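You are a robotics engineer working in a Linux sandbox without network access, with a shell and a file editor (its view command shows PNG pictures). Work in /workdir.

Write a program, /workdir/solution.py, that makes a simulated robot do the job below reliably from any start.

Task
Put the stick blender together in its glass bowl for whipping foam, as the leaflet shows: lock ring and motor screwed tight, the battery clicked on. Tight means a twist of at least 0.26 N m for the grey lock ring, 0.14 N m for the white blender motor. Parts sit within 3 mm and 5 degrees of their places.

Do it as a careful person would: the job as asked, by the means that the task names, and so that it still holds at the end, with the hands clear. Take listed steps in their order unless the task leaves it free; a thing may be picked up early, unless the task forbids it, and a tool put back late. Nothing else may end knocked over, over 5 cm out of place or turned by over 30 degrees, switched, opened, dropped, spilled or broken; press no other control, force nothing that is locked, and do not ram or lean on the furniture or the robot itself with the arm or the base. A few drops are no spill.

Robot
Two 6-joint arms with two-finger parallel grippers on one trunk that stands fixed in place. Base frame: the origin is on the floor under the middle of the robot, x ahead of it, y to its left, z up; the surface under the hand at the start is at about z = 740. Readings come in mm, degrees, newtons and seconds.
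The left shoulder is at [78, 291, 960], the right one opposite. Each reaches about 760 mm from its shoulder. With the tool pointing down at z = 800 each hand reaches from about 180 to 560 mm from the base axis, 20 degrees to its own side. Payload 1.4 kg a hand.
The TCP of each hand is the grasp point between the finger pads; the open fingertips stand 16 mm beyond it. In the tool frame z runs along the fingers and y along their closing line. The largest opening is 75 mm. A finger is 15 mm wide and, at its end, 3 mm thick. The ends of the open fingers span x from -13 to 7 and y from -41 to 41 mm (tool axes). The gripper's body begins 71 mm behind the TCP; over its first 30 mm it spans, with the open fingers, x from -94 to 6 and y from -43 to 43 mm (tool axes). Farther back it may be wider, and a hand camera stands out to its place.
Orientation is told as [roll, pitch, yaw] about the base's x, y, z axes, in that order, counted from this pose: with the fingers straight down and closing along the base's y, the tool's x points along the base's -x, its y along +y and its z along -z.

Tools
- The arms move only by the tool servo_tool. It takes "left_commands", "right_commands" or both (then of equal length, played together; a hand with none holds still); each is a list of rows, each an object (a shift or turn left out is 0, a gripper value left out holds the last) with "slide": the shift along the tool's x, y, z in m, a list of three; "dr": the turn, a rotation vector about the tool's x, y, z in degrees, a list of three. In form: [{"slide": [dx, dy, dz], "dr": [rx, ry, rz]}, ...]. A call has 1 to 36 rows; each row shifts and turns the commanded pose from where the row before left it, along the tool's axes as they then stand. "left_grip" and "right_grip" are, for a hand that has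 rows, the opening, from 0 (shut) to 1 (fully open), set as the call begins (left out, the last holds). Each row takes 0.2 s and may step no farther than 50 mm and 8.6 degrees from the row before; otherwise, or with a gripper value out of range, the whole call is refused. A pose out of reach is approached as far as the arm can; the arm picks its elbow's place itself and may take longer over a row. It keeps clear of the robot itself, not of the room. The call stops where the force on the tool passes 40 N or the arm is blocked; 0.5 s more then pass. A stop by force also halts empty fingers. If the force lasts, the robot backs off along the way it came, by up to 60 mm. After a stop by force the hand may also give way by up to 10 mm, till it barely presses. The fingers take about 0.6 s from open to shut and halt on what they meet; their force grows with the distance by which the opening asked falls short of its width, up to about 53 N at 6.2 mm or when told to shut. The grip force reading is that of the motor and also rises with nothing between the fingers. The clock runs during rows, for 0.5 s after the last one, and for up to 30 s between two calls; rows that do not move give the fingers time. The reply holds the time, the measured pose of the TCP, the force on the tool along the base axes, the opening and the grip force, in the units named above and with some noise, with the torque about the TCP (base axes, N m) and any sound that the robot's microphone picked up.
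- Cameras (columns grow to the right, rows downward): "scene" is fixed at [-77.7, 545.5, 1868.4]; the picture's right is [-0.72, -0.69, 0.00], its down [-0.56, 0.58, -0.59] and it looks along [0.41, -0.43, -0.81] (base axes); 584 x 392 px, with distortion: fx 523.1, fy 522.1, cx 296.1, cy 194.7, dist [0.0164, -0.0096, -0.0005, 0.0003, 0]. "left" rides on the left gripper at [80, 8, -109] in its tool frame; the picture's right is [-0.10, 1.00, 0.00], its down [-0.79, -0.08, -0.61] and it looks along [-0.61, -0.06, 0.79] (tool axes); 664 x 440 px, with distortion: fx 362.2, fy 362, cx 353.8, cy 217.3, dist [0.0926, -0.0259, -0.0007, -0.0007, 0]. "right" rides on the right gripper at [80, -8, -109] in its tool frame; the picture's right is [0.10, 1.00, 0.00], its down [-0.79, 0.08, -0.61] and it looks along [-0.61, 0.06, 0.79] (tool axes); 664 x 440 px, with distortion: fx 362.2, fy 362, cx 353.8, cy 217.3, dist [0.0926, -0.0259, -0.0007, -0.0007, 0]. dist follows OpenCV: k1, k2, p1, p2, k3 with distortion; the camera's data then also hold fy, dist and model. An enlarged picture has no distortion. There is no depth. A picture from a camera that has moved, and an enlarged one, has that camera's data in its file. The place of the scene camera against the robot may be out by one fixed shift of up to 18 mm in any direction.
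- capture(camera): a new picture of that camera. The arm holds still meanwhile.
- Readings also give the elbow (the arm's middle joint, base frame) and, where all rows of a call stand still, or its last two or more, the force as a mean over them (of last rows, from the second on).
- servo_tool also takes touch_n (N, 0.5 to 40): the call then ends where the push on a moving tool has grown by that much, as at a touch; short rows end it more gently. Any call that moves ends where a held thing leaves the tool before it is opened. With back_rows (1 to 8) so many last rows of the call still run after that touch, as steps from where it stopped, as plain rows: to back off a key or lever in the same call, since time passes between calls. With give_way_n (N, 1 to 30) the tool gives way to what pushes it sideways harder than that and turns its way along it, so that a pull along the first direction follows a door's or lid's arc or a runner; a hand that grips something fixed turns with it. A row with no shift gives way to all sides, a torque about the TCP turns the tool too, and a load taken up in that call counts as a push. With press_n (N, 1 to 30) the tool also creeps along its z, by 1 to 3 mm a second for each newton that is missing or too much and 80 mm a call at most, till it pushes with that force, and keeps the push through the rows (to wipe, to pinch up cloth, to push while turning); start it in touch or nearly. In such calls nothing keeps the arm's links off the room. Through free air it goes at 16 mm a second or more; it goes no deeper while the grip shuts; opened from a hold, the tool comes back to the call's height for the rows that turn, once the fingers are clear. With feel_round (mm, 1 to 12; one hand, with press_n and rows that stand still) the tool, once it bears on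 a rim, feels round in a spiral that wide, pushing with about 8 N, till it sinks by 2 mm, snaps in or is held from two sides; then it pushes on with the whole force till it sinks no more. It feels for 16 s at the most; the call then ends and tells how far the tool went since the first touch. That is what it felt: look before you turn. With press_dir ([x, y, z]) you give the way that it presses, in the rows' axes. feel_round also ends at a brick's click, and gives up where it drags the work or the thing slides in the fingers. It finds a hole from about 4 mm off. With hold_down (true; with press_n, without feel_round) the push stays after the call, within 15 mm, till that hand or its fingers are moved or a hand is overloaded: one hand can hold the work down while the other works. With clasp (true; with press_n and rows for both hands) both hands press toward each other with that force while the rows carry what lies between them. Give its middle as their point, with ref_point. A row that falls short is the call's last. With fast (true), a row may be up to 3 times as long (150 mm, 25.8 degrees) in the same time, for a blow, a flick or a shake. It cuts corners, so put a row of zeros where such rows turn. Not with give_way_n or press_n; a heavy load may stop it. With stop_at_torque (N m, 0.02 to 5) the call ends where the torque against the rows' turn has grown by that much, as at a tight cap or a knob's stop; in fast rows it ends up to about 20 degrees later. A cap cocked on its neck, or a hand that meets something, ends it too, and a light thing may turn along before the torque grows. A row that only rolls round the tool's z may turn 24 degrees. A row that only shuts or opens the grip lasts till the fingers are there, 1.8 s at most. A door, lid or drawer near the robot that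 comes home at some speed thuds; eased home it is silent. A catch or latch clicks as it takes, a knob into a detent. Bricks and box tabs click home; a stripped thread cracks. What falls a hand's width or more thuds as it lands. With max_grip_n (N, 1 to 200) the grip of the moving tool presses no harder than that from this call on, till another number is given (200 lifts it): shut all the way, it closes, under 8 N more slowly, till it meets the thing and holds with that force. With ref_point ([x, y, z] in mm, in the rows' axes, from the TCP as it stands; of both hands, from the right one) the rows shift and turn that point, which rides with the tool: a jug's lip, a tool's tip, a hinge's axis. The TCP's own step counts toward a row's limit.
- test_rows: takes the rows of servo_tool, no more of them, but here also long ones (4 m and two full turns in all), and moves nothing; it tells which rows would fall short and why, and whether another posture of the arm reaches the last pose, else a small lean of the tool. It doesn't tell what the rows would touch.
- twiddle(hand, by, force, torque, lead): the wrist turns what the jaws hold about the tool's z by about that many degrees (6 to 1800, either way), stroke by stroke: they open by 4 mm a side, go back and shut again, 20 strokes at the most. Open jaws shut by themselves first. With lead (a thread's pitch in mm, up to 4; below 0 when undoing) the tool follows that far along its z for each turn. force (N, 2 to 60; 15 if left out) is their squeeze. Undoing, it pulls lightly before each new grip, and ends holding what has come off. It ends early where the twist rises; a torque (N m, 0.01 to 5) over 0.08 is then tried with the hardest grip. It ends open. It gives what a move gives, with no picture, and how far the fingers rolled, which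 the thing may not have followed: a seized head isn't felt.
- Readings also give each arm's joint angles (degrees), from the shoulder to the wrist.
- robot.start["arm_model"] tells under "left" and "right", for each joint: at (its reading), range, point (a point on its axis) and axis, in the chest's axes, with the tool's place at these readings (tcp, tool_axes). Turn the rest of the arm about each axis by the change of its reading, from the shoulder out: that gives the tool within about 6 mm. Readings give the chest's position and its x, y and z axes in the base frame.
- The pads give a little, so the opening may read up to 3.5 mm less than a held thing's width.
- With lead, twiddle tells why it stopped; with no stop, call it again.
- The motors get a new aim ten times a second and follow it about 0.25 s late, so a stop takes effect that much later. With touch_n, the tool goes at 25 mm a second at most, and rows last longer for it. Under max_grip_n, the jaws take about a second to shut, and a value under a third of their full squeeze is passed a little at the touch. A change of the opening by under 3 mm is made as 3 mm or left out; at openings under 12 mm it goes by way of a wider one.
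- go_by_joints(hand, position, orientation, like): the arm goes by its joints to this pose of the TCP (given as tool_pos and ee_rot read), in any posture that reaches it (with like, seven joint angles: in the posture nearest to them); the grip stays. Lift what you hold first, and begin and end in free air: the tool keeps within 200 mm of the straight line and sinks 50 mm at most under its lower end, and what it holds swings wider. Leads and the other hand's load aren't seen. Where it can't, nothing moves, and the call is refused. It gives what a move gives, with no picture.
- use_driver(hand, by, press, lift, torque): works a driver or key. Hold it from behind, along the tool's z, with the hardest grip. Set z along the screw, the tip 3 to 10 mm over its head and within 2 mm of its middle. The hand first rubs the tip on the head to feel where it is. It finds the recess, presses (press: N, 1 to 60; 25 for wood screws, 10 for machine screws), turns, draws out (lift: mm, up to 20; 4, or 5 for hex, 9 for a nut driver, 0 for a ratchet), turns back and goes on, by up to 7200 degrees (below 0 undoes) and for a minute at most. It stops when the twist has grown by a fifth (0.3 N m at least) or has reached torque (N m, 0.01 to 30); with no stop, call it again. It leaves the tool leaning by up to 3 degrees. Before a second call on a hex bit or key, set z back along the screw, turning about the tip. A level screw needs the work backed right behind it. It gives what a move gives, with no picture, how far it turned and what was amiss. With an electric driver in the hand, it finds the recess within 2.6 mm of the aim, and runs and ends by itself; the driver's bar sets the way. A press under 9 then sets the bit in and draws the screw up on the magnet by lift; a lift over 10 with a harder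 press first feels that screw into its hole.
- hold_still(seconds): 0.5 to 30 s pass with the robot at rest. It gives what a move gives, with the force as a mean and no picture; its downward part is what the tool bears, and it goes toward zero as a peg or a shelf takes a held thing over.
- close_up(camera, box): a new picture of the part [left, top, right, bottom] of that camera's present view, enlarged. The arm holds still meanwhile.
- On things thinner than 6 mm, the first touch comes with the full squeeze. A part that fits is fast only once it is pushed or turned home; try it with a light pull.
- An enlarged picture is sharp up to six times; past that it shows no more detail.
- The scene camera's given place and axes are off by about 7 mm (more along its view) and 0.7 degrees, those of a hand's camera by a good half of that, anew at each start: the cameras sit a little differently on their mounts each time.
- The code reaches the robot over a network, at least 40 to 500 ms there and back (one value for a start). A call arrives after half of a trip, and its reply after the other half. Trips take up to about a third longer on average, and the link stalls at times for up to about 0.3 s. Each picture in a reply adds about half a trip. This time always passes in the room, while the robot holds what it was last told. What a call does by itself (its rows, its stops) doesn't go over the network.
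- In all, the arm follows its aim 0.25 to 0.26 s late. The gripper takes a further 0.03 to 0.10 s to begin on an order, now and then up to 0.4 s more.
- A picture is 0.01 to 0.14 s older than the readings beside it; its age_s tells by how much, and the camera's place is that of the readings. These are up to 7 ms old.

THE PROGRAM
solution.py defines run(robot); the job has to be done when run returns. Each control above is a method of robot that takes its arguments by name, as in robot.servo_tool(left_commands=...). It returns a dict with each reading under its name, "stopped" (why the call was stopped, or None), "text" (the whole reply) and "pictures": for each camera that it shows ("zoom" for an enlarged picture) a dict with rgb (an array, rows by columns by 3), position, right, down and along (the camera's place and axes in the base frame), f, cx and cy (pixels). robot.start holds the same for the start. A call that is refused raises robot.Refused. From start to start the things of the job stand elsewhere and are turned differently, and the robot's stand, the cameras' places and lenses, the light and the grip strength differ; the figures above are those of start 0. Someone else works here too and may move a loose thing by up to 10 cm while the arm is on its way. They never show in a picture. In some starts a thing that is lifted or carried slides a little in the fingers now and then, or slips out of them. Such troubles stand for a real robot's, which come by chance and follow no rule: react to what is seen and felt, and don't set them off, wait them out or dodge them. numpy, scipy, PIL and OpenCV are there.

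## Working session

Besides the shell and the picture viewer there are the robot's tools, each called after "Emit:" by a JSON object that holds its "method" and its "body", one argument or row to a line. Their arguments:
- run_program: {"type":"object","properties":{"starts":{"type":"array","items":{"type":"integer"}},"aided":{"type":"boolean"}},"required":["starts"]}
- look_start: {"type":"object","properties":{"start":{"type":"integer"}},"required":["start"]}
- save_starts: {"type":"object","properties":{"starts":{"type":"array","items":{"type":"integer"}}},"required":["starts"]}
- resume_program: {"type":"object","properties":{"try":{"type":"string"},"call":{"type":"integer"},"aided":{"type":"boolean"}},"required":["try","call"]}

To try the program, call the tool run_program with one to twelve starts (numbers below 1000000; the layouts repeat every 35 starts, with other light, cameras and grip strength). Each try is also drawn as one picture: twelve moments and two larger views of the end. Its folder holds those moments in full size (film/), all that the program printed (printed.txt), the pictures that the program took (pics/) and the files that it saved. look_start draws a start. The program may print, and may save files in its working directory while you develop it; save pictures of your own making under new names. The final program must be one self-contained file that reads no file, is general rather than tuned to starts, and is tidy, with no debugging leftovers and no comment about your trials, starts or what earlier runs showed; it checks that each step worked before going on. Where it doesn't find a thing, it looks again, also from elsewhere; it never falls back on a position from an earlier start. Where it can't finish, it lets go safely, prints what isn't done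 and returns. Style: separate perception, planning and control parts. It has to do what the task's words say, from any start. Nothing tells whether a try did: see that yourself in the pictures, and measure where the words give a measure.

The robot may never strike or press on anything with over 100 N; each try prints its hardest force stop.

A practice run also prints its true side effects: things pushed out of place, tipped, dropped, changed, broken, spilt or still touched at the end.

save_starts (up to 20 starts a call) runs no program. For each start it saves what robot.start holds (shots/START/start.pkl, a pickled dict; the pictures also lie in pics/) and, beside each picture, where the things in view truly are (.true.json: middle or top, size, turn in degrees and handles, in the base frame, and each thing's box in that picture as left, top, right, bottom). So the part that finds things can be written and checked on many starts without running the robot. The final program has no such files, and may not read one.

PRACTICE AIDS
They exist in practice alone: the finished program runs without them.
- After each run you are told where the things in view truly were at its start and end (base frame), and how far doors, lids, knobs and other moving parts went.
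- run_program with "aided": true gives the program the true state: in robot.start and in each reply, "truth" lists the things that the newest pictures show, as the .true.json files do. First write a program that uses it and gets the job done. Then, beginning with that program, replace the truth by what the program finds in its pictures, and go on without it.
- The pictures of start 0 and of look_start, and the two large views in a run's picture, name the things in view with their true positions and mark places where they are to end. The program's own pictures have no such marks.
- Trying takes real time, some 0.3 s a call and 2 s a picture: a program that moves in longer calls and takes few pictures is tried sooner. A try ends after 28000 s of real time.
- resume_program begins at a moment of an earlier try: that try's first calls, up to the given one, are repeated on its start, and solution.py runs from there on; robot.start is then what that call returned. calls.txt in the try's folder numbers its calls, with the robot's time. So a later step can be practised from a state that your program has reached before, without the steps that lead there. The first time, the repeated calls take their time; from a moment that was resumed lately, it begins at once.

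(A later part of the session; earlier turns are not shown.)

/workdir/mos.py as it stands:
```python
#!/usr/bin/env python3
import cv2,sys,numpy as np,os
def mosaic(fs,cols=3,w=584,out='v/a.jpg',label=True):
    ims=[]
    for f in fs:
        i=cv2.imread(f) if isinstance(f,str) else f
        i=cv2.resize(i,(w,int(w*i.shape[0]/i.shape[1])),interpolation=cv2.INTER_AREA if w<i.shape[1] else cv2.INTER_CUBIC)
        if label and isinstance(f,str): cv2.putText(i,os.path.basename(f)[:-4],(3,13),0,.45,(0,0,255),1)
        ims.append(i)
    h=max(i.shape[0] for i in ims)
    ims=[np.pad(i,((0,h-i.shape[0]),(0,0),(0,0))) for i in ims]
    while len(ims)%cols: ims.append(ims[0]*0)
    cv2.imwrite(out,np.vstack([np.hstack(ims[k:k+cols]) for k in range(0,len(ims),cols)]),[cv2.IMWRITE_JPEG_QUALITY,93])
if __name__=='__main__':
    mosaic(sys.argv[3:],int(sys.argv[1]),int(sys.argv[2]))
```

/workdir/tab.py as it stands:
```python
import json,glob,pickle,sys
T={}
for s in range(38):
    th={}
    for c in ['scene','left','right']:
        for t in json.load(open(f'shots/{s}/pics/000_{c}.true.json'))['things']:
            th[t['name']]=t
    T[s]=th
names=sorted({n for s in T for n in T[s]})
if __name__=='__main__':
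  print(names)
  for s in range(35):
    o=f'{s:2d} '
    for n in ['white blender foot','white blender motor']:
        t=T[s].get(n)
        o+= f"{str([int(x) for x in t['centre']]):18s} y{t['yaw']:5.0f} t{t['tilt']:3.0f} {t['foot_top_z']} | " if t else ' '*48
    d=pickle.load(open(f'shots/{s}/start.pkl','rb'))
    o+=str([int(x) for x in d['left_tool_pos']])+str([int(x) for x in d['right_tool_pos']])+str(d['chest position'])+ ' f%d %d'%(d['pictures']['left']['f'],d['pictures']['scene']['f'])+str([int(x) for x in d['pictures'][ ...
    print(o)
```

```bash
cd /workdir && cat src/30_vision.py
```

```text
# ======================================================================================
# Perception: pictures and the fit of a shape's edges to them
# ======================================================================================

class Picture:
    """An undistorted picture with its camera. pose is the best guess of where that stood."""

    DIRECTIONS = 8

    def __init__(self, data):
        left, _, right = np.linalg.svd(np.array([data[k] for k in ("right", "down", "along")]).T)
        self.pose = self.read_pose = Pose(data["position"], left @ right)
        self.focal = np.array([data["f"], data.get("fy", data["f"])])
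        self.centre = np.array([data["cx"], data["cy"]])
        rgb = np.ascontiguousarray(data["rgb"], np.uint8)
        self.size = np.array(rgb.shape[1::-1])
        inside = np.ones(rgb.shape[:2], np.uint8)
        if data.get("dist") is not None:
            lens = np.diag([*self.focal, 1.0])
            lens[:2, 2] = self.centre
            maps = cv2.initUndistortRectifyMap(lens, np.array(data["dist"], float), None, lens,
                                               rgb.shape[1::-1], cv2.CV_32FC1)
            inside = cv2.remap(inside, *maps, cv2.INTER_NEAREST)
            rgb = cv2.remap(rgb, *maps, cv2.INTER_CUBIC, borderMode=cv2.BORDER_REPLICATE)
        self.inside = cv2.erode(inside, np.ones((7, 7)), borderValue=0)
        self.tone = cv2.GaussianBlur(np.log(rgb.astype(np.float32) + 30), (0, 0), 0.8)
        self.slopes = [cv2.Scharr(self.tone, -1, *order) / 32 for order in ((1, 0), (0, 1))]
        self.grain = max(0.008, 2.5 * float(np.median(norm(self.slopes[0][::3, ::3]))))
        self.hands = []

    def project(self, points):
        local = (points - self.pose.p) @ self.pose.R
        return local[..., :2] / np.maximum(local[..., 2:], 1) * self.focal + self.centre

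    def rays(self, pixels):
        flat = (pixels - self.centre) / self.focal
        return unit(np.concatenate([flat, np.ones_like(flat[..., :1])], axis=-1)) @ self.pose.R.T

    def mm_per_pixel(self, point):
        return max((point - self.pose.p) @ self.pose.axis, 50) / self.focal[0]

    @staticmethod
    def sample(image, pixels):
        grid = pixels.astype(np.float32).reshape(len(pixels), -1, 2)
        values = cv2.remap(image, grid, None, cv2.INTER_LINEAR)
        return values.reshape(pixels.shape[:-1] + image.shape[2:])

    def behind_hands(self, points, margin):
        hidden = np.zeros(len(points), bool)
        for tool, opening in self.hands:
            local = tool.inv()
            hidden |= hand_hides(local @ points, local @ self.pose.p, opening, margin)
        return hidden

    def shows(self, points, blockers=()):
        """Which points lie in the picture, behind neither a hand nor one of the blockers."""
        seen = (self.sample(self.inside, self.project(points)) > 0) & ~self.behind_hands(points, 1.0)
        for shape, pose in blockers:
            local = pose.inv()
            seen &= ~shape.hides(local @ points, local @ self.pose.p)
        return seen

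    def unblocked(self):
        """Mask of the pixels that show the room and not a hand."""
        columns, rows = np.meshgrid(*(np.arange(1.5, n, 4) for n in self.size))
        far = self.pose.p + 1000 * self.rays(np.column_stack([columns.ravel(), rows.ravel()]))
        free = ~self.behind_hands(far, 2.0).reshape(rows.shape)
        return self.inside * cv2.resize(free.astype(np.uint8), tuple(self.size))

    def colours(self):
        """A mask for each colour class; brightness is judged against the green board's."""
        red, green, blue = np.moveaxis(self.tone, 2, 0)
        teal = (green - red > 0.16) & (blue - red > 0.6 * (green - red))
        board = (green - red > 0.09) & (green - blue > 0.09) & ~teal
        board &= 2 * green - red - blue > 0.28
        level = np.median(green[board] if board.mean() > 0.02 else green - 0.2)
        plain = ~teal & ~board
        return {"teal": teal, "green": board, "plain": plain,
                "dark": plain & (green < level - 0.05), "light": plain & (green > level - 0.15)}

    def edge_strength(self, slope_x, slope_y, normal):
        """The slope across an edge with that normal, and how surely it is such an edge (0 to 1)."""
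        across = np.sum((slope_x * normal[..., :1] + slope_y * normal[..., 1:]) ** 2, axis=-1)
        along = np.sum(slope_x**2 + slope_y**2, axis=-1) - across
        return np.sqrt(across), across / (across + 5 * along + self.grain**2)

    def edge_maps(self):
        """For each direction of the normal, how surely a sharp edge lies within two pixels."""
        sharp = [slope - cv2.GaussianBlur(slope, (0, 0), 2.0) for slope in self.slopes]
        maps = []
        for angle in np.arange(self.DIRECTIONS) * np.pi / self.DIRECTIONS:
            normal = np.array([np.cos(angle), np.sin(angle)], np.float32)
            slope, sure = self.edge_strength(*sharp, normal)
            ridge = slope >= 0.8 * cv2.dilate(slope, np.ones((5, 5)))
            maps.append(cv2.GaussianBlur(cv2.dilate(sure * ridge, np.ones((5, 5))), (0, 0), 1.0))
        return np.array(maps)

    def normals(self, points, tangents):
        """Pixels of edge points, the edges' normals there, and pixels moved along them per mm."""
        pixels = self.project(points)
        normals = unit(self.project(points + 0.1 * tangents) - pixels)[:, ::-1] * [-1, 1]
        local = (points - self.pose.p) @ self.pose.R
        scaled = normals * self.focal
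        inward = -np.sum(scaled * local[:, :2], axis=1) / local[:, 2]
        return pixels, normals, np.column_stack([scaled, inward]) / local[:, 2:] @ self.pose.R.T

    def edges_near(self, pixels, normals, reach, count=5):
        """Offsets along each normal of the clearest edges within reach, and their strengths."""
        reach = max(int(reach), count)
        steps = np.arange(-reach - 3, reach + 4)
        lines = pixels[:, None] + steps[:, None] * normals[:, None]
        sideways = normals[:, None, ::-1] * [1, -1]
        slopes = [sum(self.sample(image, lines + shift * sideways) for shift in (-2, 0, 2)) / 3
                  for image in self.slopes]
        slope, sure = self.edge_strength(*slopes, normals[:, None].astype(np.float32))
        before, here, after = slope[:, 2:-4], slope[:, 3:-3], slope[:, 4:-2]
        peak = (here >= before) & (here > after) & (self.sample(self.inside, lines)[:, 3:-3] > 0)
        crisp = 1 - np.minimum(slope[:, :-6], slope[:, 6:]) / (here + 1e-9)
        strength = peak * sure[:, 3:-3] * np.clip(2.5 * crisp, 0, 1)
        fine = 0.5 * peak * (before - after) / np.minimum(before - 2 * here + after, -1e-9)
        offsets = steps[3:-3] + fine
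        best = np.argsort(strength * (abs(offsets) / reach - 4), axis=1)[:, :count]
        return np.take_along_axis(offsets, best, 1), np.take_along_axis(strength, best, 1)

    def green_ends(self, pixels, normals, reach):
        """Like edges_near, for the places where the board's green ends for good."""
        steps = np.arange(-int(reach), int(reach) + 1)
        lines = pixels[:, None] + steps[:, None] * normals[:, None]
        free = self.unblocked()
        mask = cv2.morphologyEx(self.colours()["green"] * free, cv2.MORPH_OPEN, np.ones((5, 5)))
        green = (self.sample(mask, lines) > 0) & (self.rays(lines)[..., 2] < -0.4)
        ends = np.column_stack([steps[green.argmax(axis=1)], -steps[green[:, ::-1].argmax(axis=1)]])
        beyond = pixels[:, None] + (ends + [-5, 5])[..., None] * normals[:, None]
        sure = self.sample(free, beyond) * (abs(ends) < reach - 2) * green.any(axis=1)[:, None]
        return ends[:, 1:] + 0.5, sure[:, 1:].astype(float)


@dataclass
class Fit:
    """A shape's pose as measured, its covariance, and the share of its outline that was found."""
    pose: Pose
    twist: np.ndarray
    covariance: np.ndarray
    score: float
    seen: float


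class EdgeFitter:
    """Finds the pose of a shape near a guess by drawing its outline onto the pictures' edges.

    Many starting poses from the guess's covariance are refined side by side, and the one that
    explains most of the outline wins.
    """

    POINTS = 260
    STARTS = 96

    def __init__(self, pictures, shape, blockers=(), finder=Picture.edges_near):
        self.pictures, self.shape, self.blockers, self.finder = pictures, shape, blockers, finder
        self.random = np.random.default_rng(0)

    def fit(self, guess, covariance, scales=(1.0, 0.4, 0.12)):
        stiffness = np.linalg.inv(covariance)
        root = np.linalg.cholesky(covariance)
        twist = np.zeros(6)
        for scale in scales:
            found = self._gather(guess.nudged(twist), root * scale)
            if found is None:
                return None
            motion, offsets, strength, seen = found
            starts = self.random.normal(size=(self.STARTS, 6)) @ root.T * scale
            starts *= np.linspace(0, 1, self.STARTS)[:, None] ** 0.5 * 1.4
            width = max(1.5, 0.4 * scale * np.median(norm(motion @ root)))
            steps, weights, targets = self._refine(found, starts, twist, stiffness, width)
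            doubt = np.einsum("ki,ij,kj->k", twist + steps, stiffness, twist + steps)
            best = np.argmax(weights.mean(axis=1) - 0.004 * doubt)
            base, twist = twist, twist + steps[best]
        weighted = motion.T * weights[best]
        noise = np.linalg.inv(weighted @ motion + 1e-3 * stiffness)
        measured = noise @ (weighted @ (targets[best] + motion @ base))
        pose = guess.nudged(twist)
        return Fit(pose, measured, noise + self._model_error(pose), weights[best].mean(), seen)

    def _gather(self, pose, root):
        """For outline points in view: pixels moved per twist, and the edges near them."""
        rows, total, shown = [], 0, 0
        for picture in self.pictures:
            step = 3 * picture.mm_per_pixel(pose @ self.shape.middle)
            points, tangents = self.shape.outline(pose.inv() @ picture.pose.p, step)
            points, tangents = pose @ points, tangents @ pose.R.T
            index = np.flatnonzero(picture.shows(points, self.blockers))
            total, shown = total + len(points), shown + len(index)
            if len(index) < 12:
                continue
            count = min(len(index), max(60, self.POINTS // len(self.pictures)))
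            index = index[np.linspace(0, len(index) - 1, count).astype(int)]
            pixels, normals, push = picture.normals(points[index], tangents[index])
            motion = np.hstack([push, np.cross(points[index] - pose.p, push) * RAD])
            reach = min(250, 3 + 2.5 * np.percentile(norm(motion @ root), 90))
            offsets, strength = self.finder(picture, pixels, normals, reach)
            slack = np.hypot(1.0, 1.5 * self.shape.blur * norm(push))[:, None]
            rows.append((motion / slack, offsets / slack, strength))
        return (*(np.vstack(column) for column in zip(*rows)), shown / total) if rows else None

    @staticmethod
    def _refine(found, steps, twist, stiffness, width):
        """Robust least squares from every start at once, with a narrowing tolerance."""
        motion, offsets, strength, _ = found
        products = (motion[:, :, None] * motion[:, None, :]).reshape(-1, 36)
        rows = np.arange(len(motion))
        for tolerance in [*np.geomspace(width, 1.2, 6), 1.2, 1.2]:
            miss = (offsets - (steps @ motion.T)[..., None]) / tolerance
            fits = strength / (1 + 0.5 * miss * miss) ** 2
            choice = fits.argmax(axis=2)
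            weights = np.take_along_axis(fits, choice[..., None], 2)[..., 0]
            targets = offsets[rows, choice]
            pull = 2 * tolerance**2 * stiffness
            steps = np.linalg.solve((weights @ products).reshape(-1, 6, 6) + pull,
                                    ((weights * targets) @ motion - pull @ twist)[..., None])[..., 0]
        return steps, weights, targets


class TableSearch:
    """Looks for a shape at every place on the table, in several overview pictures at once."""

    CELL, STEP, POINTS = 100, 5, 40

    def __init__(self, pictures, support):
        self.pictures, self.support = pictures, support
        self.layers = [(p.edge_maps(), p.colours(), p.unblocked()) for p in pictures]

    def candidates(self, shape, rests, area, count):
        """The best poses, well apart, within area (two opposite corners).

        rests lists the ways to rest as (rotation, height of the middle over its support).
        """
        ticks = np.arange(-self.CELL / 2, self.CELL / 2, self.STEP)
        grid = np.array(list(itertools.product(ticks, ticks, [0.0])))
        found = []
        for cell in itertools.product(*(np.arange(low + self.CELL / 2, high + self.CELL / 2,
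                                                  self.CELL) for low, high in zip(*area))):
            places = grid + [*cell, 0]
            places[:, 2] = self.support(places)
            views = self._best_views(places)
            for rotation, height in rests if views else []:
                pose = Pose(places.mean(axis=0) + UP * height - rotation @ shape.middle, rotation)
                shifts = places - places.mean(axis=0)
                scores = self.scores(shape, pose, shifts, views)
                for _ in range(2):
                    best = scores.argmax()
                    found.append((scores[best], pose.shifted(shifts[best])))
                    scores[norm(shifts - shifts[best]) < 20] = 0
        chosen = []
        for _, pose in sorted(found, key=lambda item: -item[0]):
            if len(chosen) < count and all(norm(pose.p - other.p) > 14
                                           or angle_between(pose.axis, other.axis) > 25
                                           for other in chosen):
                chosen.append(pose)
        return chosen

    def _best_views(self, places, count=4):
        merit = [Picture.sample(free, picture.project(places)).mean()
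                 / norm(places[0] - picture.pose.p)
                 for picture, (_, _, free) in zip(self.pictures, self.layers)]
        return [i for i in np.argsort(merit)[::-1][:count] if merit[i] > 0]

    def _pixel_index(self, picture, points, shifts):
        """Flat pixel index of each point (columns) under each shift (rows)."""
        local = ((points - picture.pose.p) @ picture.pose.R).T.astype(np.float32)
        moved = (shifts @ picture.pose.R).T.astype(np.float32)
        x, y, z = local[:, None, :] + moved[:, :, None]
        z = np.maximum(z, 1)
        column, row = (np.clip(v / z * float(f) + float(c + 0.5), 0, int(n) - 1).astype(np.int32)
                       for v, f, c, n in zip((x, y), picture.focal, picture.centre, picture.size))
        return row * int(picture.size[0]) + column

    def scores(self, shape, pose, shifts, views):
        """How well edges and colour agree with the shape at a pose, for each of many shifts."""
        agreed, counted = 0.0, self.POINTS / 2
        for view in views:
            picture, (edges, _, free) = self.pictures[view], self.layers[view]
            points, tangents = shape.outline(pose.inv() @ picture.pose.p, shape.radius / 4)
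            pick = np.linspace(0, len(points) - 1, self.POINTS).astype(int)
            points, tangents = pose @ points[pick], tangents[pick] @ pose.R.T
            normals = picture.normals(points, tangents)[1]
            direction = np.rint(heading(normals.T) / 180 * len(edges)).astype(int) % len(edges)
            index = self._pixel_index(picture, points, shifts)
            seen = free.take(index)
            agreed = agreed + np.sum(edges.take(index + direction * free.size) * seen, axis=1)
            counted = counted + seen.sum(axis=1)
        return agreed / counted * self.colour_match(shape, pose, shifts, views)

    def colour_match(self, shape, pose, shifts, views):
        if shape.colour is None:
            return np.ones(len(shifts))
        agreed, counted = 0.0, 1.0
        for view in views:
            picture, (_, colours, free) = self.pictures[view], self.layers[view]
            skin = shape.skin[::4]
            skin = skin[~shape.hides(skin, pose.inv() @ picture.pose.p)]
            index = self._pixel_index(picture, pose @ skin, shifts)
            seen = free.take(index)
            agreed = agreed + np.sum(colours[shape.colour].take(index) * seen, axis=1)
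            counted = counted + seen.sum(axis=1)
        return np.minimum(0.1 + 1.2 * agreed / counted, 1)

    def verify(self, shape, pose, lean, blockers):
        """Fits a candidate closely, letting it lean that far; the score includes its colour."""
        middle = pose @ shape.middle
        views = self._best_views(np.vstack([middle, pose @ shape.skin[::8]]))
        arm = lever(pose.p - middle)
        fitter = EdgeFitter([self.pictures[i] for i in views], shape, blockers)
        fit = fitter.fit(pose, arm @ spread([4, 4, 2.5], lean) @ arm.T, (1.0, 0.3))
        if fit:
            fit.score *= self.colour_match(shape, fit.pose, np.zeros((1, 3)), views)[0]
            fit.score *= min(1.0, fit.seen * len(views))
        return fit
```

```bash
cd /workdir && cat src/40_world.py t_surv.py
```

```text
# ======================================================================================
# Perception: the estimate of where the hands and the things truly are
# ======================================================================================

class Filter:
    """A Kalman filter whose state is made of named blocks."""

    def __init__(self):
        self.mean, self.covariance, self.blocks = np.zeros(0), np.zeros((0, 0)), {}

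    def __getitem__(self, key):
        return self.mean[self.blocks[key]]

    def reset(self, key, covariance, mean=0.0):
        """Adds a block, or forgets all that was known about it."""
        if key not in self.blocks:
            self.blocks[key] = slice(len(self.mean), len(self.mean) + len(covariance))
            self.mean = np.pad(self.mean, (0, len(covariance)))
            self.covariance = np.pad(self.covariance, (0, len(covariance)))
        self.fade(key, 0.0, covariance)
        self[key][:] = mean

    def fade(self, key, keep, noise):
        block = self.blocks[key]
        self.mean[block] *= keep
        self.covariance[block, :] *= keep
        self.covariance[:, block] *= keep
        self.covariance[block, block] += noise

    def rows(self, terms):
        """A measurement's matrix, from its dependence on some blocks."""
        matrix = np.zeros((len(terms[0][1]), len(self.mean)))
        for key, part in terms:
            matrix[:, self.blocks[key]] += part
        return matrix

    def predicted(self, rows):
        return rows @ self.covariance @ rows.T

    def surprise(self, rows, innovation, noise):
        return innovation @ np.linalg.solve(self.predicted(rows) + noise, innovation)

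    def update(self, rows, innovation, noise):
        gain = np.linalg.solve(self.predicted(rows) + noise, rows @ self.covariance).T
        self.mean += gain @ innovation
        self.covariance -= gain @ rows @ self.covariance
        self.covariance = (self.covariance + self.covariance.T) / 2


@dataclass
class Thing:
    """A thing with its pose, which is in the holder's tool frame while a hand holds it."""
    shape: object
    pose: Pose
    holder: str = None


class World:
    """What is known of the arms' errors, the cameras' mounts and the things' poses."""

    PLAY = spread(1.1, 0.25)
    LEAST_SCORE = 0.3

    def __init__(self, start):
        self.filter, self.things = Filter(), {}
        self.reading, self.opening, self.mount, self.lens = {}, {}, {}, {}
        for side in SIDES:
            self.reading[side] = read_pose(start, side)
            self.opening[side] = start[f"{side}_gripper_width"]
            self.lens[side] = Picture(start["pictures"][side])
            self.mount[side] = self.reading[side].inv() @ self.lens[side].read_pose
            self.filter.reset((side, "arm"), np.diag(ERROR_DEVIATION**2), ERROR_MEAN)
            self.filter.reset((side, "play"), self.PLAY)
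            self.filter.reset((side, "mount"), spread(4.0, 0.3))

    # ---- the hands

    def note_reading(self, side, reading):
        """Takes a new reading; the farther the arm went, the less its last play still holds."""
        moved = self.reading[side].twist_to(reading)
        keep = np.exp(-max(0.0, norm(moved[:3]) / 80 + norm(moved[3:]) / 25 - 0.008))
        self.filter.fade((side, "play"), keep, (1 - keep**2) * self.PLAY)
        self.reading[side] = reading

    def _arm_error(self, side, reading):
        return error_basis(side, inverse(side, reading)) @ self.filter[side, "arm"]

    def tool(self, side, reading=None):
        """The true pose of a tool: now, or at some other reading."""
        if reading is not None:
            return reading.nudged(self._arm_error(side, reading))
        reading = self.reading[side]
        return reading.nudged(self._arm_error(side, reading) + self.filter[side, "play"])

    def reading_for(self, side, tool):
        """The reading at which a tool truly has that pose."""
        reading = tool
        for _ in range(2):
            reading = tool.nudged(-self._arm_error(side, reading))
        return reading

    def camera(self, side, tool):
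        return tool @ self.mount[side].nudged(self.filter[side, "mount"])

    def _tool_terms(self, side, point, sign):
        """How a point that rides with a tool depends on the filter's state."""
        arm = sign * lever(point - self.tool(side).p)
        basis = error_basis(side, inverse(side, self.reading[side]))
        return [((side, "arm"), arm @ basis), ((side, "play"), arm)]

    def _mount_terms(self, side, point):
        tool = self.tool(side)
        return [((side, "mount"), -lever(point - self.camera(side, tool).p) @ reframe(tool.R))]

    def place_camera(self, side, picture):
        """Gives a picture that was just taken the present estimate of its camera and the hands."""
        picture.pose = self.camera(side, self.tool(side))
        picture.hands = [(self.tool(s), self.opening[s]) for s in SIDES]

    # ---- the things

    def pose(self, name):
        thing = self.things[name]
        return self.tool(thing.holder) @ thing.pose if thing.holder else thing.pose

    def middle(self, name):
        return self.pose(name) @ self.things[name].shape.middle

    def held_by(self, side):
        return next((name for name, thing in self.things.items() if thing.holder == side), None)

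    def solids(self, without=()):
        return [(SHAPES[name], self.pose(name)) for name in self.things
                if name in SHAPES and name not in without]

    def put(self, name, pose, covariance, holder=None):
        """Sets a thing's pose in the room anew, with a covariance about its middle."""
        shape = SHAPES[name] if name in SHAPES else Board()
        pose = self.tool(holder).inv() @ pose if holder else pose
        self.things[name] = Thing(shape, pose, holder)
        self.filter.reset(name, np.zeros((6, 6)))
        self.loosen(name, covariance)

    def loosen(self, name, covariance):
        """Allows for a thing's having moved by that much about its middle."""
        thing = self.things[name]
        arm = lever(-thing.pose.R @ thing.shape.middle)
        self.filter.fade(name, 1.0, arm @ covariance @ arm.T)

    def board_distance(self, points):
        """Level distance of points from the board's edge, negative over the board."""
        beyond = abs((self.pose("board").inv() @ points)[..., :2]) - BOARD_HALF
        return norm(np.maximum(beyond, 0)) + np.minimum(beyond.max(axis=-1), 0)

    def support(self, points):
        """The height of the table or board under points."""
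        return self.pose("board").p[2] - BOARD_THICKNESS * (self.board_distance(points) > 0)

    # ---- measurements

    def _update(self, rows, innovation, noise):
        self.filter.update(rows, innovation, noise)
        for name, thing in self.things.items():
            thing.pose = thing.pose.nudged(self.filter[name])
            self.filter[name][:] = 0

    def note_level(self, name, height):
        """Takes in that a thing stands flat, that high above the board's top."""
        pose, pick = self.pose(name), np.eye(6)[2:5]
        lean = rotvec(swing(pose.axis, UP))
        self._update(self.filter.rows([(name, pick), ("board", -pick)]),
                     np.array([self.pose("board").p[2] + height - pose.p[2], *lean[:2]]),
                     np.diag([0.2, 0.1, 0.1]) ** 2)

    def see_fingers(self, side, picture):
        """Learns how the camera sits on the hand from where it sees the fingers."""
        self.place_camera(side, picture)
        picture.hands = []
        tool = self.tool(side)
        edges = np.vstack([on_finger(FINGER_EDGES, sign, self.opening[side]) for sign in (1, -1)])
        rows = self.filter.rows(self._mount_terms(side, tool.p))
        fit = EdgeFitter([picture], Wire(edges)).fit(
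            tool, 1.5 * self.filter.predicted(rows) + spread(0.5, 0.1))
        if fit is None or fit.score < 0.55:
            return None
        self._update(rows, fit.twist, fit.covariance)
        return fit

    def see(self, side, picture, name, slack, finder=Picture.edges_near):
        """Measures a thing in a new picture of a hand's camera; None if it isn't found there.

        slack is the covariance by which it may have moved unnoticed.
        """
        self.place_camera(side, picture)
        thing, pose = self.things[name], self.pose(name)
        terms = self._tool_terms(side, pose.p, -1) + self._mount_terms(side, pose.p)
        if thing.holder:
            terms += self._tool_terms(thing.holder, pose.p, 1)
        terms.append((name, reframe(self.tool(thing.holder).R if thing.holder else np.eye(3))))
        rows = self.filter.rows(terms)
        arm = lever(-pose.R @ thing.shape.middle)
        fitter = EdgeFitter([picture], thing.shape, self.solids([name]), finder)
        fit = fitter.fit(pose, 1.5 * self.filter.predicted(rows) + arm @ slack @ arm.T)
        if fit is None or fit.score < self.LEAST_SCORE or fit.seen < 0.12:
            return None
        if self.filter.surprise(rows, fit.twist, fit.covariance) > 25:
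            if name == "board":
                return None
            self.loosen(name, slack)
        self._update(rows, fit.twist, fit.covariance)
        return fit


def read_pose(reply, side):
    turn = Rotation.from_euler("xyz", reply[f"{side}_ee_rot"], degrees=True).as_matrix()
    return Pose(reply[f"{side}_tool_pos"], turn @ POINTING_DOWN)


def resting_ways(shape, fallen):
    """Ways for a shape to rest, as (rotation, height of its middle)."""
    ways = [(np.eye(3), shape.height / 2)]
    if shape.lying:
        tilt, height = shape.lying
        step = 10 if shape.height > 50 else 30
        ways += [(rot(UP * yaw) @ rot([0, tilt, 0]), height) for yaw in range(0, 360, step)]
    if fallen:
        ways.append((rot([0, 180, 0]), shape.height / 2))
    return ways


def find_on_table(world, search, name, area, fallen=False):
    """Searches overview pictures for a thing and enters it in the world; tells if it was found."""
    shape, others = SHAPES[name], world.solids([name])
    fits = []
    for pose in search.candidates(shape, resting_ways(shape, fallen), area, 24):
        skin = pose @ shape.skin
        if len(fits) < 10 and all(np.mean(other.distance(place.inv() @ skin) < 2) < 0.2
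                                  for other, place in others):
            fits.append(search.verify(shape, pose, 1.5 if shape.radius > 50 else 8.0, others))
    best = max(filter(None, fits), key=lambda fit: fit.score, default=None)
    if best is None or best.score < 0.22:
        return None
    world.put(name, best.pose, spread(2.5, 1.5 if shape.radius > 50 else 4.0))
    return best


# offline test of calibration + search on logged survey pictures
import pickle,sys,time,glob
for f in sorted(glob.glob('src/[1-4]*.py')): exec(open(f).read())
from tab import T
from vis0 import short
from mos import mosaic
np.set_printoptions(precision=1,suppress=True,linewidth=200,sign=' ')
def draw(p,items,rgb=None):
    im=(np.exp(p.tone)-30).clip(0,255).astype(np.uint8)[...,::-1].copy()
    for sh,po in items:
        X=po@sh.outline(po.inv()@p.pose.p,3*p.mm_per_pixel(po.p))[0]
        for u in p.project(X[p.shows(X)]): im[int(round(u[1])),int(round(u[0]))]=(0,0,255)
    return im
for run in sys.argv[1:]:
    s=int(run.split('start')[1]); start,log=pickle.load(open(run+'/log.pkl','rb')); w=World(start); pics=[]; o=''
    tr={short(t['name']):t for e in log for t in e['truth']}
    w.put('board',Pose([560,-30,748]),spread([45,70,1.5],[.02,.02,3]))
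    t0=time.time()
    for e in log:
        h=e['hand']; p=Picture(e['pic'])
        for k in SIDES: w.note_reading(k,read_pose(e['r'],k)); w.opening[k]=e['r'][k+'_gripper_width']
        w.note_reading(h,p.read_pose@w.mount[h].inv())
        if e['tag']=='f': f=w.see_fingers(h,p); o+=' f%.2f'%(f.score if f else 0); continue
        f=w.see(h,p,'board',spread(1,.2),Picture.green_ends); o+=' %.2f'%(f.score if f else 0)
        pics.append((h,p,dict(w.reading),dict(w.opening)))
    for h,p,r,op in pics: p.pose=w.camera(h,w.tool(h,r[h])); p.hands=[(w.tool(k,r[k]),op[k]) for k in SIDES]
    b=w.pose('board'); print(s,o,b.p-tr['board']['centre']-[0,0,4] if 'board' in tr else b.p)
    se=TableSearch([p for _,p,_,_ in pics],w.support); o='  '
    for n in ['stand','lid','bowl','bush','battery','ring','motor','foot','coupling']:
        f=find_on_table(w,se,n,[(200,-500),(800 if SHAPES[n].radius>50 else 600,500)])
        if f is None: o+=f' {n} MISSING'; continue
        d=w.middle(n)-tr[n]['centre']; dt=angle_between(f.pose.axis,UP)-tr[n]['tilt']
        o+=f" {n[:4]} {f.score:.2f} {norm(d):.0f}/{dt:.0f}"+('!!!' if norm(d)>7 or abs(dt)>10 else '')
    print(o,'%.0fs'%(time.time()-t0),flush=True)
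    mosaic([draw(p,[(t.shape,t.pose) for t in w.things.values()]) for _,p,_,_ in pics],4,480,f'v/s{s}.jpg')
```

Emit:
{"method": "run_program", "body": {
  "starts": [0,1,2,5,9,12,17,20,22,29],
  "aided": true
}}

```text
start 0: the program ran to its end; ended at 38 s after 26 calls; force stops 0; side effects: none; picture: runs/010_start0/film.png
truly, at the start (base frame, mm): bowl stand middle [609.0, 24.0, 756.0], turned -51.0 degrees; small glass bowl middle [630.0, 211.0, 784.0], turned -89.0 degrees; white blender foot middle [370.0, -59.0, 806.0], turned -40.0 degrees; clear splash lid middle [635.0, -179.0, 762.0], turned -89.0 degrees; teal shaft bush middle [489.0, 189.0, 757.0], turned -89.0 degrees; black drive coupling middle [424.0, -188.0, 748.0], turned 88.0 degrees; grey lock ring middle [478.0, 296.0, 758.0], turned -32.0 degrees; white blender motor middle [466.0, -79.0, 772.0], turned 107.0 degrees; teal battery pack middle [493.0, -161.0, 769.0], turned -89.0 degrees; green parts board middle [588.0, 15.0, 744.0], turned -89.0 degrees
truly, at the end (base frame, mm): bowl stand middle [609.0, 24.0, 756.0], turned -51.0 degrees; small glass bowl middle [630.0, 211.0, 784.0], turned -89.0 degrees; white blender foot middle [370.0, -59.0, 806.0], turned -40.0 degrees; clear splash lid middle [635.0, -179.0, 762.0], turned -89.0 degrees; teal shaft bush middle [489.0, 189.0, 757.0], turned -89.0 degrees; black drive coupling middle [424.0, -188.0, 748.0], turned 88.0 degrees; white blender motor middle [466.0, -79.0, 772.0], turned 107.0 degrees; teal battery pack middle [493.0, -161.0, 769.0], turned -89.0 degrees; teal t-shirt middle [560.0, 593.0, 772.0], its own corners (two of the hem, then the upper outer ends) [[565.0, 514.0, 741.0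], [557.0, 586.0, 741.0], [659.0, 643.0, 741.0], [484.0, 538.0, 741.0]], the middle of its top edge [583.0, 677.0, 745.0], 20% lying open

start 1: the program ran to its end; ended at 37 s after 26 calls; force stops 0; side effects: none; picture: runs/010_start1/film.png
truly, at the start (base frame, mm): bowl stand middle [585.0, -80.0, 756.0], turned -90.0 degrees; small glass bowl middle [631.0, 93.0, 784.0], turned 8.0 degrees; white blender foot middle [333.0, -143.0, 806.0], turned 84.0 degrees; clear splash lid middle [625.0, -275.0, 762.0], turned -90.0 degrees; teal shaft bush middle [465.0, 89.0, 757.0], turned -153.0 degrees; black drive coupling middle [495.0, -399.0, 748.0], turned 3.0 degrees; grey lock ring middle [431.0, 192.0, 757.0], turned -7.0 degrees; white blender motor middle [377.0, -87.0, 764.0], turned -176.0 degrees; teal battery pack middle [498.0, -281.0, 769.0], turned 94.0 degrees; green parts board middle [580.0, -80.0, 744.0], turned -90.0 degrees
truly, at the end (base frame, mm): bowl stand middle [585.0, -80.0, 756.0], turned -90.0 degrees; small glass bowl middle [631.0, 93.0, 784.0], turned 8.0 degrees; white blender foot middle [333.0, -143.0, 806.0], turned 84.0 degrees; clear splash lid middle [625.0, -275.0, 762.0], turned -90.0 degrees; teal shaft bush middle [465.0, 89.0, 757.0], turned -153.0 degrees; black drive coupling middle [495.0, -399.0, 748.0], turned 3.0 degrees; grey lock ring middle [431.0, 192.0, 757.0], turned -7.0 degrees; white blender motor middle [377.0, -87.0, 764.0], turned -176.0 degrees; teal battery pack middle [498.0, -281.0, 769.0], turned 94.0 degrees; teal t-shirt middle [561.0, 493.0, 772.0], its own corners (two of the hem, then the upper outer ends) [[565.0, 414.0, 741.0], [557.0, 486.0, 741.0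], [659.0, 543.0, 741.0], [484.0, 438.0, 741.0]], the middle of its top edge [583.0, 577.0, 745.0], 20% lying open

start 2: the program ran to its end; ended at 37 s after 26 calls; force stops 0; side effects: none; picture: runs/010_start2/film.png
truly, at the start (base frame, mm): bowl stand middle [631.0, -27.0, 756.0], turned 81.0 degrees; small glass bowl middle [620.0, 151.0, 784.0], turned 98.0 degrees; white blender foot middle [327.0, -42.0, 763.0], turned -114.0 degrees; clear splash lid middle [620.0, -218.0, 762.0], turned -87.0 degrees; teal shaft bush middle [460.0, 145.0, 757.0], turned -87.0 degrees; black drive coupling middle [472.0, -250.0, 760.0], turned 17.0 degrees; grey lock ring middle [383.0, 238.0, 754.0], turned 167.0 degrees; white blender motor middle [442.0, -112.0, 772.0], turned 39.0 degrees; teal battery pack middle [418.0, -199.0, 767.0], turned 75.0 degrees; green parts board middle [566.0, -25.0, 744.0], turned -87.0 degrees
truly, at the end (base frame, mm): bowl stand middle [631.0, -27.0, 756.0], turned 81.0 degrees; small glass bowl middle [620.0, 151.0, 784.0], turned 98.0 degrees; white blender foot middle [327.0, -42.0, 763.0], turned -114.0 degrees; clear splash lid middle [620.0, -218.0, 762.0], turned -87.0 degrees; teal shaft bush middle [460.0, 145.0, 757.0], turned -87.0 degrees; black drive coupling middle [472.0, -250.0, 760.0], turned 17.0 degrees; grey lock ring middle [383.0, 238.0, 754.0], turned 167.0 degrees; white blender motor middle [442.0, -112.0, 772.0], turned 39.0 degrees; teal battery pack middle [418.0, -199.0, 767.0], turned 75.0 degrees

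start 5: the program ran to its end; ended at 38 s after 26 calls; force stops 0; side effects: none; picture: runs/010_start5/film.png
truly, at the start (base frame, mm): bowl stand middle [583.0, 36.0, 756.0], turned 110.0 degrees; small glass bowl middle [580.0, 229.0, 784.0], turned -89.0 degrees; white blender foot middle [304.0, 122.0, 763.0], turned 78.0 degrees; clear splash lid middle [584.0, -161.0, 762.0], turned -89.0 degrees; teal shaft bush middle [394.0, 216.0, 757.0], turned 92.0 degrees; black drive coupling middle [453.0, -248.0, 760.0], turned -126.0 degrees; grey lock ring middle [404.0, 369.0, 750.0], turned 136.0 degrees; white blender motor middle [351.0, -107.0, 768.0], turned -112.0 degrees; teal battery pack middle [385.0, -169.0, 767.0], turned 84.0 degrees; teal t-shirt middle [510.0, 593.0, 772.0], its own corners (two of the hem, then the upper outer ends) [[515.0, 514.0, 741.0], [507.0, 586.0, 741.0], [609.0, 643.0, 741.0], [434.0, 538.0, 741.0]], the middle of its top edge [533.0, 677.0, 745.0], 20% lying open; green parts board middle [537.0, 34.0, 744.0], turned -89.0 degrees
truly, at the end (base frame, mm): bowl stand middle [583.0, 36.0, 756.0], turned 110.0 degrees; small glass bowl middle [580.0, 229.0, 784.0], turned -89.0 degrees; white blender foot middle [304.0, 122.0, 763.0], turned 78.0 degrees; clear splash lid middle [584.0, -161.0, 762.0], turned -89.0 degrees; teal shaft bush middle [394.0, 216.0, 757.0], turned 92.0 degrees; black drive coupling middle [453.0, -248.0, 760.0], turned -126.0 degrees; grey lock ring middle [404.0, 369.0, 750.0], turned 136.0 degrees; white blender motor middle [351.0, -107.0, 768.0], turned -112.0 degrees; teal battery pack middle [385.0, -169.0, 767.0], turned 84.0 degrees; teal t-shirt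 middle [510.0, 593.0, 772.0], its own corners (two of the hem, then the upper outer ends) [[515.0, 514.0, 741.0], [507.0, 586.0, 741.0], [609.0, 643.0, 741.0], [434.0, 538.0, 741.0]], the middle of its top edge [533.0, 677.0, 745.0], 20% lying open

start 9: the program ran to its end; ended at 36 s after 26 calls; force stops 0; side effects: none; picture: runs/010_start9/film.png
truly, at the start (base frame, mm): bowl stand middle [592.0, 19.0, 756.0], turned 179.0 degrees; small glass bowl middle [563.0, 198.0, 784.0], turned -90.0 degrees; white blender foot middle [262.0, 121.0, 763.0], turned -90.0 degrees; clear splash lid middle [562.0, -192.0, 762.0], turned -90.0 degrees; teal shaft bush middle [376.0, 208.0, 757.0], turned -99.0 degrees; black drive coupling middle [399.0, -227.0, 760.0], turned 147.0 degrees; grey lock ring middle [402.0, 374.0, 750.0], turned 75.0 degrees; white blender motor middle [418.0, -117.0, 772.0], turned -83.0 degrees; teal battery pack middle [462.0, -22.0, 769.0], turned 69.0 degrees; green parts board middle [517.0, 3.0, 744.0], turned -90.0 degrees; teal t-shirt middle [510.0, 593.0, 772.0], its own corners (two of the hem, then the upper outer ends) [[515.0, 514.0, 741.0], [507.0, 586.0, 741.0], [609.0, 643.0, 741.0], [434.0, 538.0, 741.0]], the middle of its top edge [533.0, 677.0, 745.0], 20% lying open
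truly, at the end (base frame, mm): bowl stand middle [592.0, 19.0, 756.0], turned 179.0 degrees; small glass bowl middle [563.0, 198.0, 784.0], turned -90.0 degrees; white blender foot middle [262.0, 121.0, 763.0], turned -90.0 degrees; clear splash lid middle [562.0, -192.0, 762.0], turned -90.0 degrees; teal shaft bush middle [376.0, 208.0, 757.0], turned -99.0 degrees; black drive coupling middle [399.0, -227.0, 760.0], turned 147.0 degrees; grey lock ring middle [402.0, 374.0, 750.0], turned 75.0 degrees; white blender motor middle [418.0, -117.0, 772.0], turned -83.0 degrees; teal battery pack middle [462.0, -22.0, 769.0], turned 69.0 degrees; teal t-shirt middle [510.0, 593.0, 772.0], its own corners (two of the hem, then the upper outer ends) [[515.0, 514.0, 741.0], [507.0, 586.0, 741.0], [609.0, 643.0, 741.0], [434.0, 538.0, 741.0]], the middle of its top edge [533.0, 677.0, 745.0], 20% lying open

start 12: the program ran to its end; ended at 35 s after 26 calls; force stops 0; side effects: none; picture: runs/010_start12/film.png
truly, at the start (base frame, mm): bowl stand middle [655.0, 14.0, 756.0], turned 171.0 degrees; small glass bowl middle [629.0, 215.0, 784.0], turned -92.0 degrees; white blender foot middle [447.0, 9.0, 814.0], turned 93.0 degrees; clear splash lid middle [635.0, -178.0, 762.0], turned -86.0 degrees; teal shaft bush middle [435.0, 199.0, 756.0], turned -108.0 degrees; black drive coupling middle [493.0, -193.0, 760.0], turned 175.0 degrees; grey lock ring middle [462.0, 375.0, 750.0], turned -15.0 degrees; white blender motor middle [379.0, -83.0, 767.0], turned 119.0 degrees; teal battery pack middle [436.0, -169.0, 769.0], turned -54.0 degrees; green parts board middle [578.0, 21.0, 744.0], turned -92.0 degrees
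truly, at the end (base frame, mm): bowl stand middle [655.0, 14.0, 756.0], turned 171.0 degrees; small glass bowl middle [629.0, 215.0, 784.0], turned -92.0 degrees; white blender foot middle [447.0, 9.0, 814.0], turned 93.0 degrees; clear splash lid middle [635.0, -178.0, 762.0], turned -86.0 degrees; teal shaft bush middle [435.0, 199.0, 756.0], turned -108.0 degrees; black drive coupling middle [493.0, -193.0, 760.0], turned 175.0 degrees; grey lock ring middle [462.0, 375.0, 750.0], turned -15.0 degrees; white blender motor middle [379.0, -83.0, 767.0], turned 119.0 degrees; teal battery pack middle [436.0, -169.0, 769.0], turned -54.0 degrees; teal t-shirt middle [561.0, 593.0, 772.0], its own corners (two of the hem, then the upper outer ends) [[565.0, 514.0, 741.0], [557.0, 586.0, 741.0], [659.0, 642.0, 741.0], [484.0, 538.0, 741.0]], the middle of its top edge [584.0, 677.0, 745.0], 20% lying open

start 17: the program ran to its end; ended at 38 s after 26 calls; force stops 0; side effects: none; picture: runs/010_start17/film.png
truly, at the start (base frame, mm): bowl stand middle [621.0, -118.0, 756.0], turned -98.0 degrees; small glass bowl middle [625.0, 65.0, 784.0], turned -90.0 degrees; white blender foot middle [498.0, -88.0, 814.0], turned 71.0 degrees; clear splash lid middle [625.0, -325.0, 762.0], turned -90.0 degrees; teal shaft bush middle [429.0, 28.0, 755.0], turned 37.0 degrees; black drive coupling middle [510.0, -411.0, 760.0], turned -160.0 degrees; grey lock ring middle [453.0, 115.0, 758.0], turned -7.0 degrees; white blender motor middle [308.0, -205.0, 764.0], turned -168.0 degrees; teal battery pack middle [417.0, -312.0, 766.0], turned 173.0 degrees; green parts board middle [580.0, -130.0, 744.0], turned -90.0 degrees
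truly, at the end (base frame, mm): bowl stand middle [621.0, -118.0, 756.0], turned -98.0 degrees; small glass bowl middle [625.0, 65.0, 784.0], turned -90.0 degrees; white blender foot middle [498.0, -88.0, 814.0], turned 71.0 degrees; clear splash lid middle [625.0, -325.0, 762.0], turned -90.0 degrees; teal shaft bush middle [429.0, 28.0, 755.0], turned 37.0 degrees; black drive coupling middle [510.0, -411.0, 760.0], turned -160.0 degrees; grey lock ring middle [453.0, 115.0, 758.0], turned -7.0 degrees; white blender motor middle [308.0, -205.0, 764.0], turned -168.0 degrees; teal battery pack middle [417.0, -312.0, 766.0], turned 173.0 degrees; teal t-shirt middle [561.0, 443.0, 772.0], its own corners (two of the hem, then the upper outer ends) [[565.0, 364.0, 741.0], [557.0, 436.0, 741.0], [659.0, 492.0, 741.0], [484.0, 388.0, 741.0]], the middle of its top edge [584.0, 527.0, 745.0], 20% lying open

start 20: the program ran to its end; ended at 39 s after 26 calls; force stops 0; side effects: none; picture: runs/010_start20/film.png
truly, at the start (base frame, mm): bowl stand middle [722.0, -23.0, 756.0], turned 90.0 degrees; small glass bowl middle [684.0, 147.0, 784.0], turned -91.0 degrees; white blender foot middle [404.0, -14.0, 763.0], turned 66.0 degrees; clear splash lid middle [678.0, -243.0, 762.0], turned -91.0 degrees; teal shaft bush middle [484.0, 124.0, 754.0], turned -146.0 degrees; black drive coupling middle [492.0, -277.0, 760.0], turned -27.0 degrees; grey lock ring middle [512.0, 308.0, 750.0], turned -4.0 degrees; white blender motor middle [515.0, -131.0, 772.0], turned -55.0 degrees; teal battery pack middle [504.0, -206.0, 769.0], turned 168.0 degrees
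truly, at the end (base frame, mm): bowl stand middle [722.0, -23.0, 756.0], turned 90.0 degrees; small glass bowl middle [684.0, 147.0, 784.0], turned -91.0 degrees; white blender foot middle [404.0, -14.0, 763.0], turned 66.0 degrees; clear splash lid middle [678.0, -243.0, 762.0], turned -91.0 degrees; teal shaft bush middle [484.0, 124.0, 754.0], turned -146.0 degrees; black drive coupling middle [492.0, -277.0, 760.0], turned -27.0 degrees; grey lock ring middle [512.0, 308.0, 750.0], turned -4.0 degrees; white blender motor middle [515.0, -131.0, 772.0], turned -55.0 degrees; teal battery pack middle [504.0, -206.0, 769.0], turned 168.0 degrees

start 22: the program ran to its end; ended at 47 s after 26 calls; force stops 0; side effects: none; picture: runs/010_start22/film.png
truly, at the start (base frame, mm): bowl stand middle [600.0, -93.0, 756.0], turned -73.0 degrees; small glass bowl middle [616.0, 94.0, 784.0], turned 89.0 degrees; white blender foot middle [465.0, 5.0, 814.0], turned 2.0 degrees; clear splash lid middle [635.0, -282.0, 762.0], turned -87.0 degrees; teal shaft bush middle [461.0, 98.0, 757.0], turned 61.0 degrees; black drive coupling middle [414.0, -219.0, 748.0], turned 87.0 degrees; grey lock ring middle [478.0, 227.0, 756.0], turned 38.0 degrees; white blender motor middle [344.0, -141.0, 764.0], turned 151.0 degrees; teal battery pack middle [421.0, -318.0, 768.0], turned 123.0 degrees; green parts board middle [578.0, -82.0, 744.0], turned -91.0 degrees
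truly, at the end (base frame, mm): bowl stand middle [600.0, -93.0, 756.0], turned -73.0 degrees; small glass bowl middle [616.0, 94.0, 784.0], turned 89.0 degrees; white blender foot middle [465.0, 5.0, 814.0], turned 2.0 degrees; clear splash lid middle [635.0, -282.0, 762.0], turned -87.0 degrees; teal shaft bush middle [461.0, 98.0, 757.0], turned 61.0 degrees; black drive coupling middle [414.0, -219.0, 748.0], turned 87.0 degrees; grey lock ring middle [478.0, 227.0, 756.0], turned 38.0 degrees; white blender motor middle [344.0, -141.0, 764.0], turned 151.0 degrees; teal battery pack middle [421.0, -318.0, 768.0], turned 123.0 degrees; teal t-shirt middle [561.0, 493.0, 772.0], its own corners (two of the hem, then the upper outer ends) [[565.0, 414.0, 741.0], [557.0, 486.0, 741.0], [659.0, 542.0, 741.0], [484.0, 438.0, 741.0]], the middle of its top edge [584.0, 577.0, 745.0], 20% lying open

start 29: the program ran to its end; ended at 41 s after 26 calls; force stops 0; side effects: none; picture: runs/010_start29/film.png
truly, at the start (base frame, mm): bowl stand middle [605.0, -125.0, 756.0], turned -85.0 degrees; small glass bowl middle [575.0, 65.0, 784.0], turned -90.0 degrees; white blender foot middle [388.0, -50.0, 814.0], turned 176.0 degrees; clear splash lid middle [575.0, -325.0, 762.0], turned -90.0 degrees; teal shaft bush middle [450.0, 51.0, 757.0], turned -90.0 degrees; black drive coupling middle [361.0, -292.0, 748.0], turned -80.0 degrees; grey lock ring middle [384.0, 174.0, 755.0], turned -35.0 degrees; white blender motor middle [386.0, -186.0, 772.0], turned -90.0 degrees; teal battery pack middle [432.0, -445.0, 766.0], turned 148.0 degrees; green parts board middle [530.0, -130.0, 744.0], turned -90.0 degrees; teal t-shirt middle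 [511.0, 443.0, 772.0], its own corners (two of the hem, then the upper outer ends) [[515.0, 364.0, 741.0], [507.0, 436.0, 741.0], [609.0, 492.0, 741.0], [434.0, 388.0, 741.0]], the middle of its top edge [534.0, 527.0, 745.0], 20% lying open
truly, at the end (base frame, mm): bowl stand middle [605.0, -125.0, 756.0], turned -85.0 degrees; small glass bowl middle [575.0, 65.0, 784.0], turned -90.0 degrees; white blender foot middle [388.0, -50.0, 814.0], turned 176.0 degrees; clear splash lid middle [575.0, -325.0, 762.0], turned -90.0 degrees; teal shaft bush middle [450.0, 51.0, 757.0], turned -90.0 degrees; black drive coupling middle [361.0, -292.0, 748.0], turned -80.0 degrees; grey lock ring middle [384.0, 174.0, 755.0], turned -35.0 degrees; white blender motor middle [386.0, -186.0, 772.0], turned -90.0 degrees; teal battery pack middle [432.0, -445.0, 766.0], turned 148.0 degrees; teal t-shirt middle [511.0, 443.0, 772.0], its own corners (two of the hem, then the upper outer ends) [[515.0, 364.0, 741.0], [507.0, 436.0, 741.0], [609.0, 492.0, 741.0], [434.0, 388.0, 741.0]], the middle of its top edge [534.0, 527.0, 745.0], 20% lying open
```

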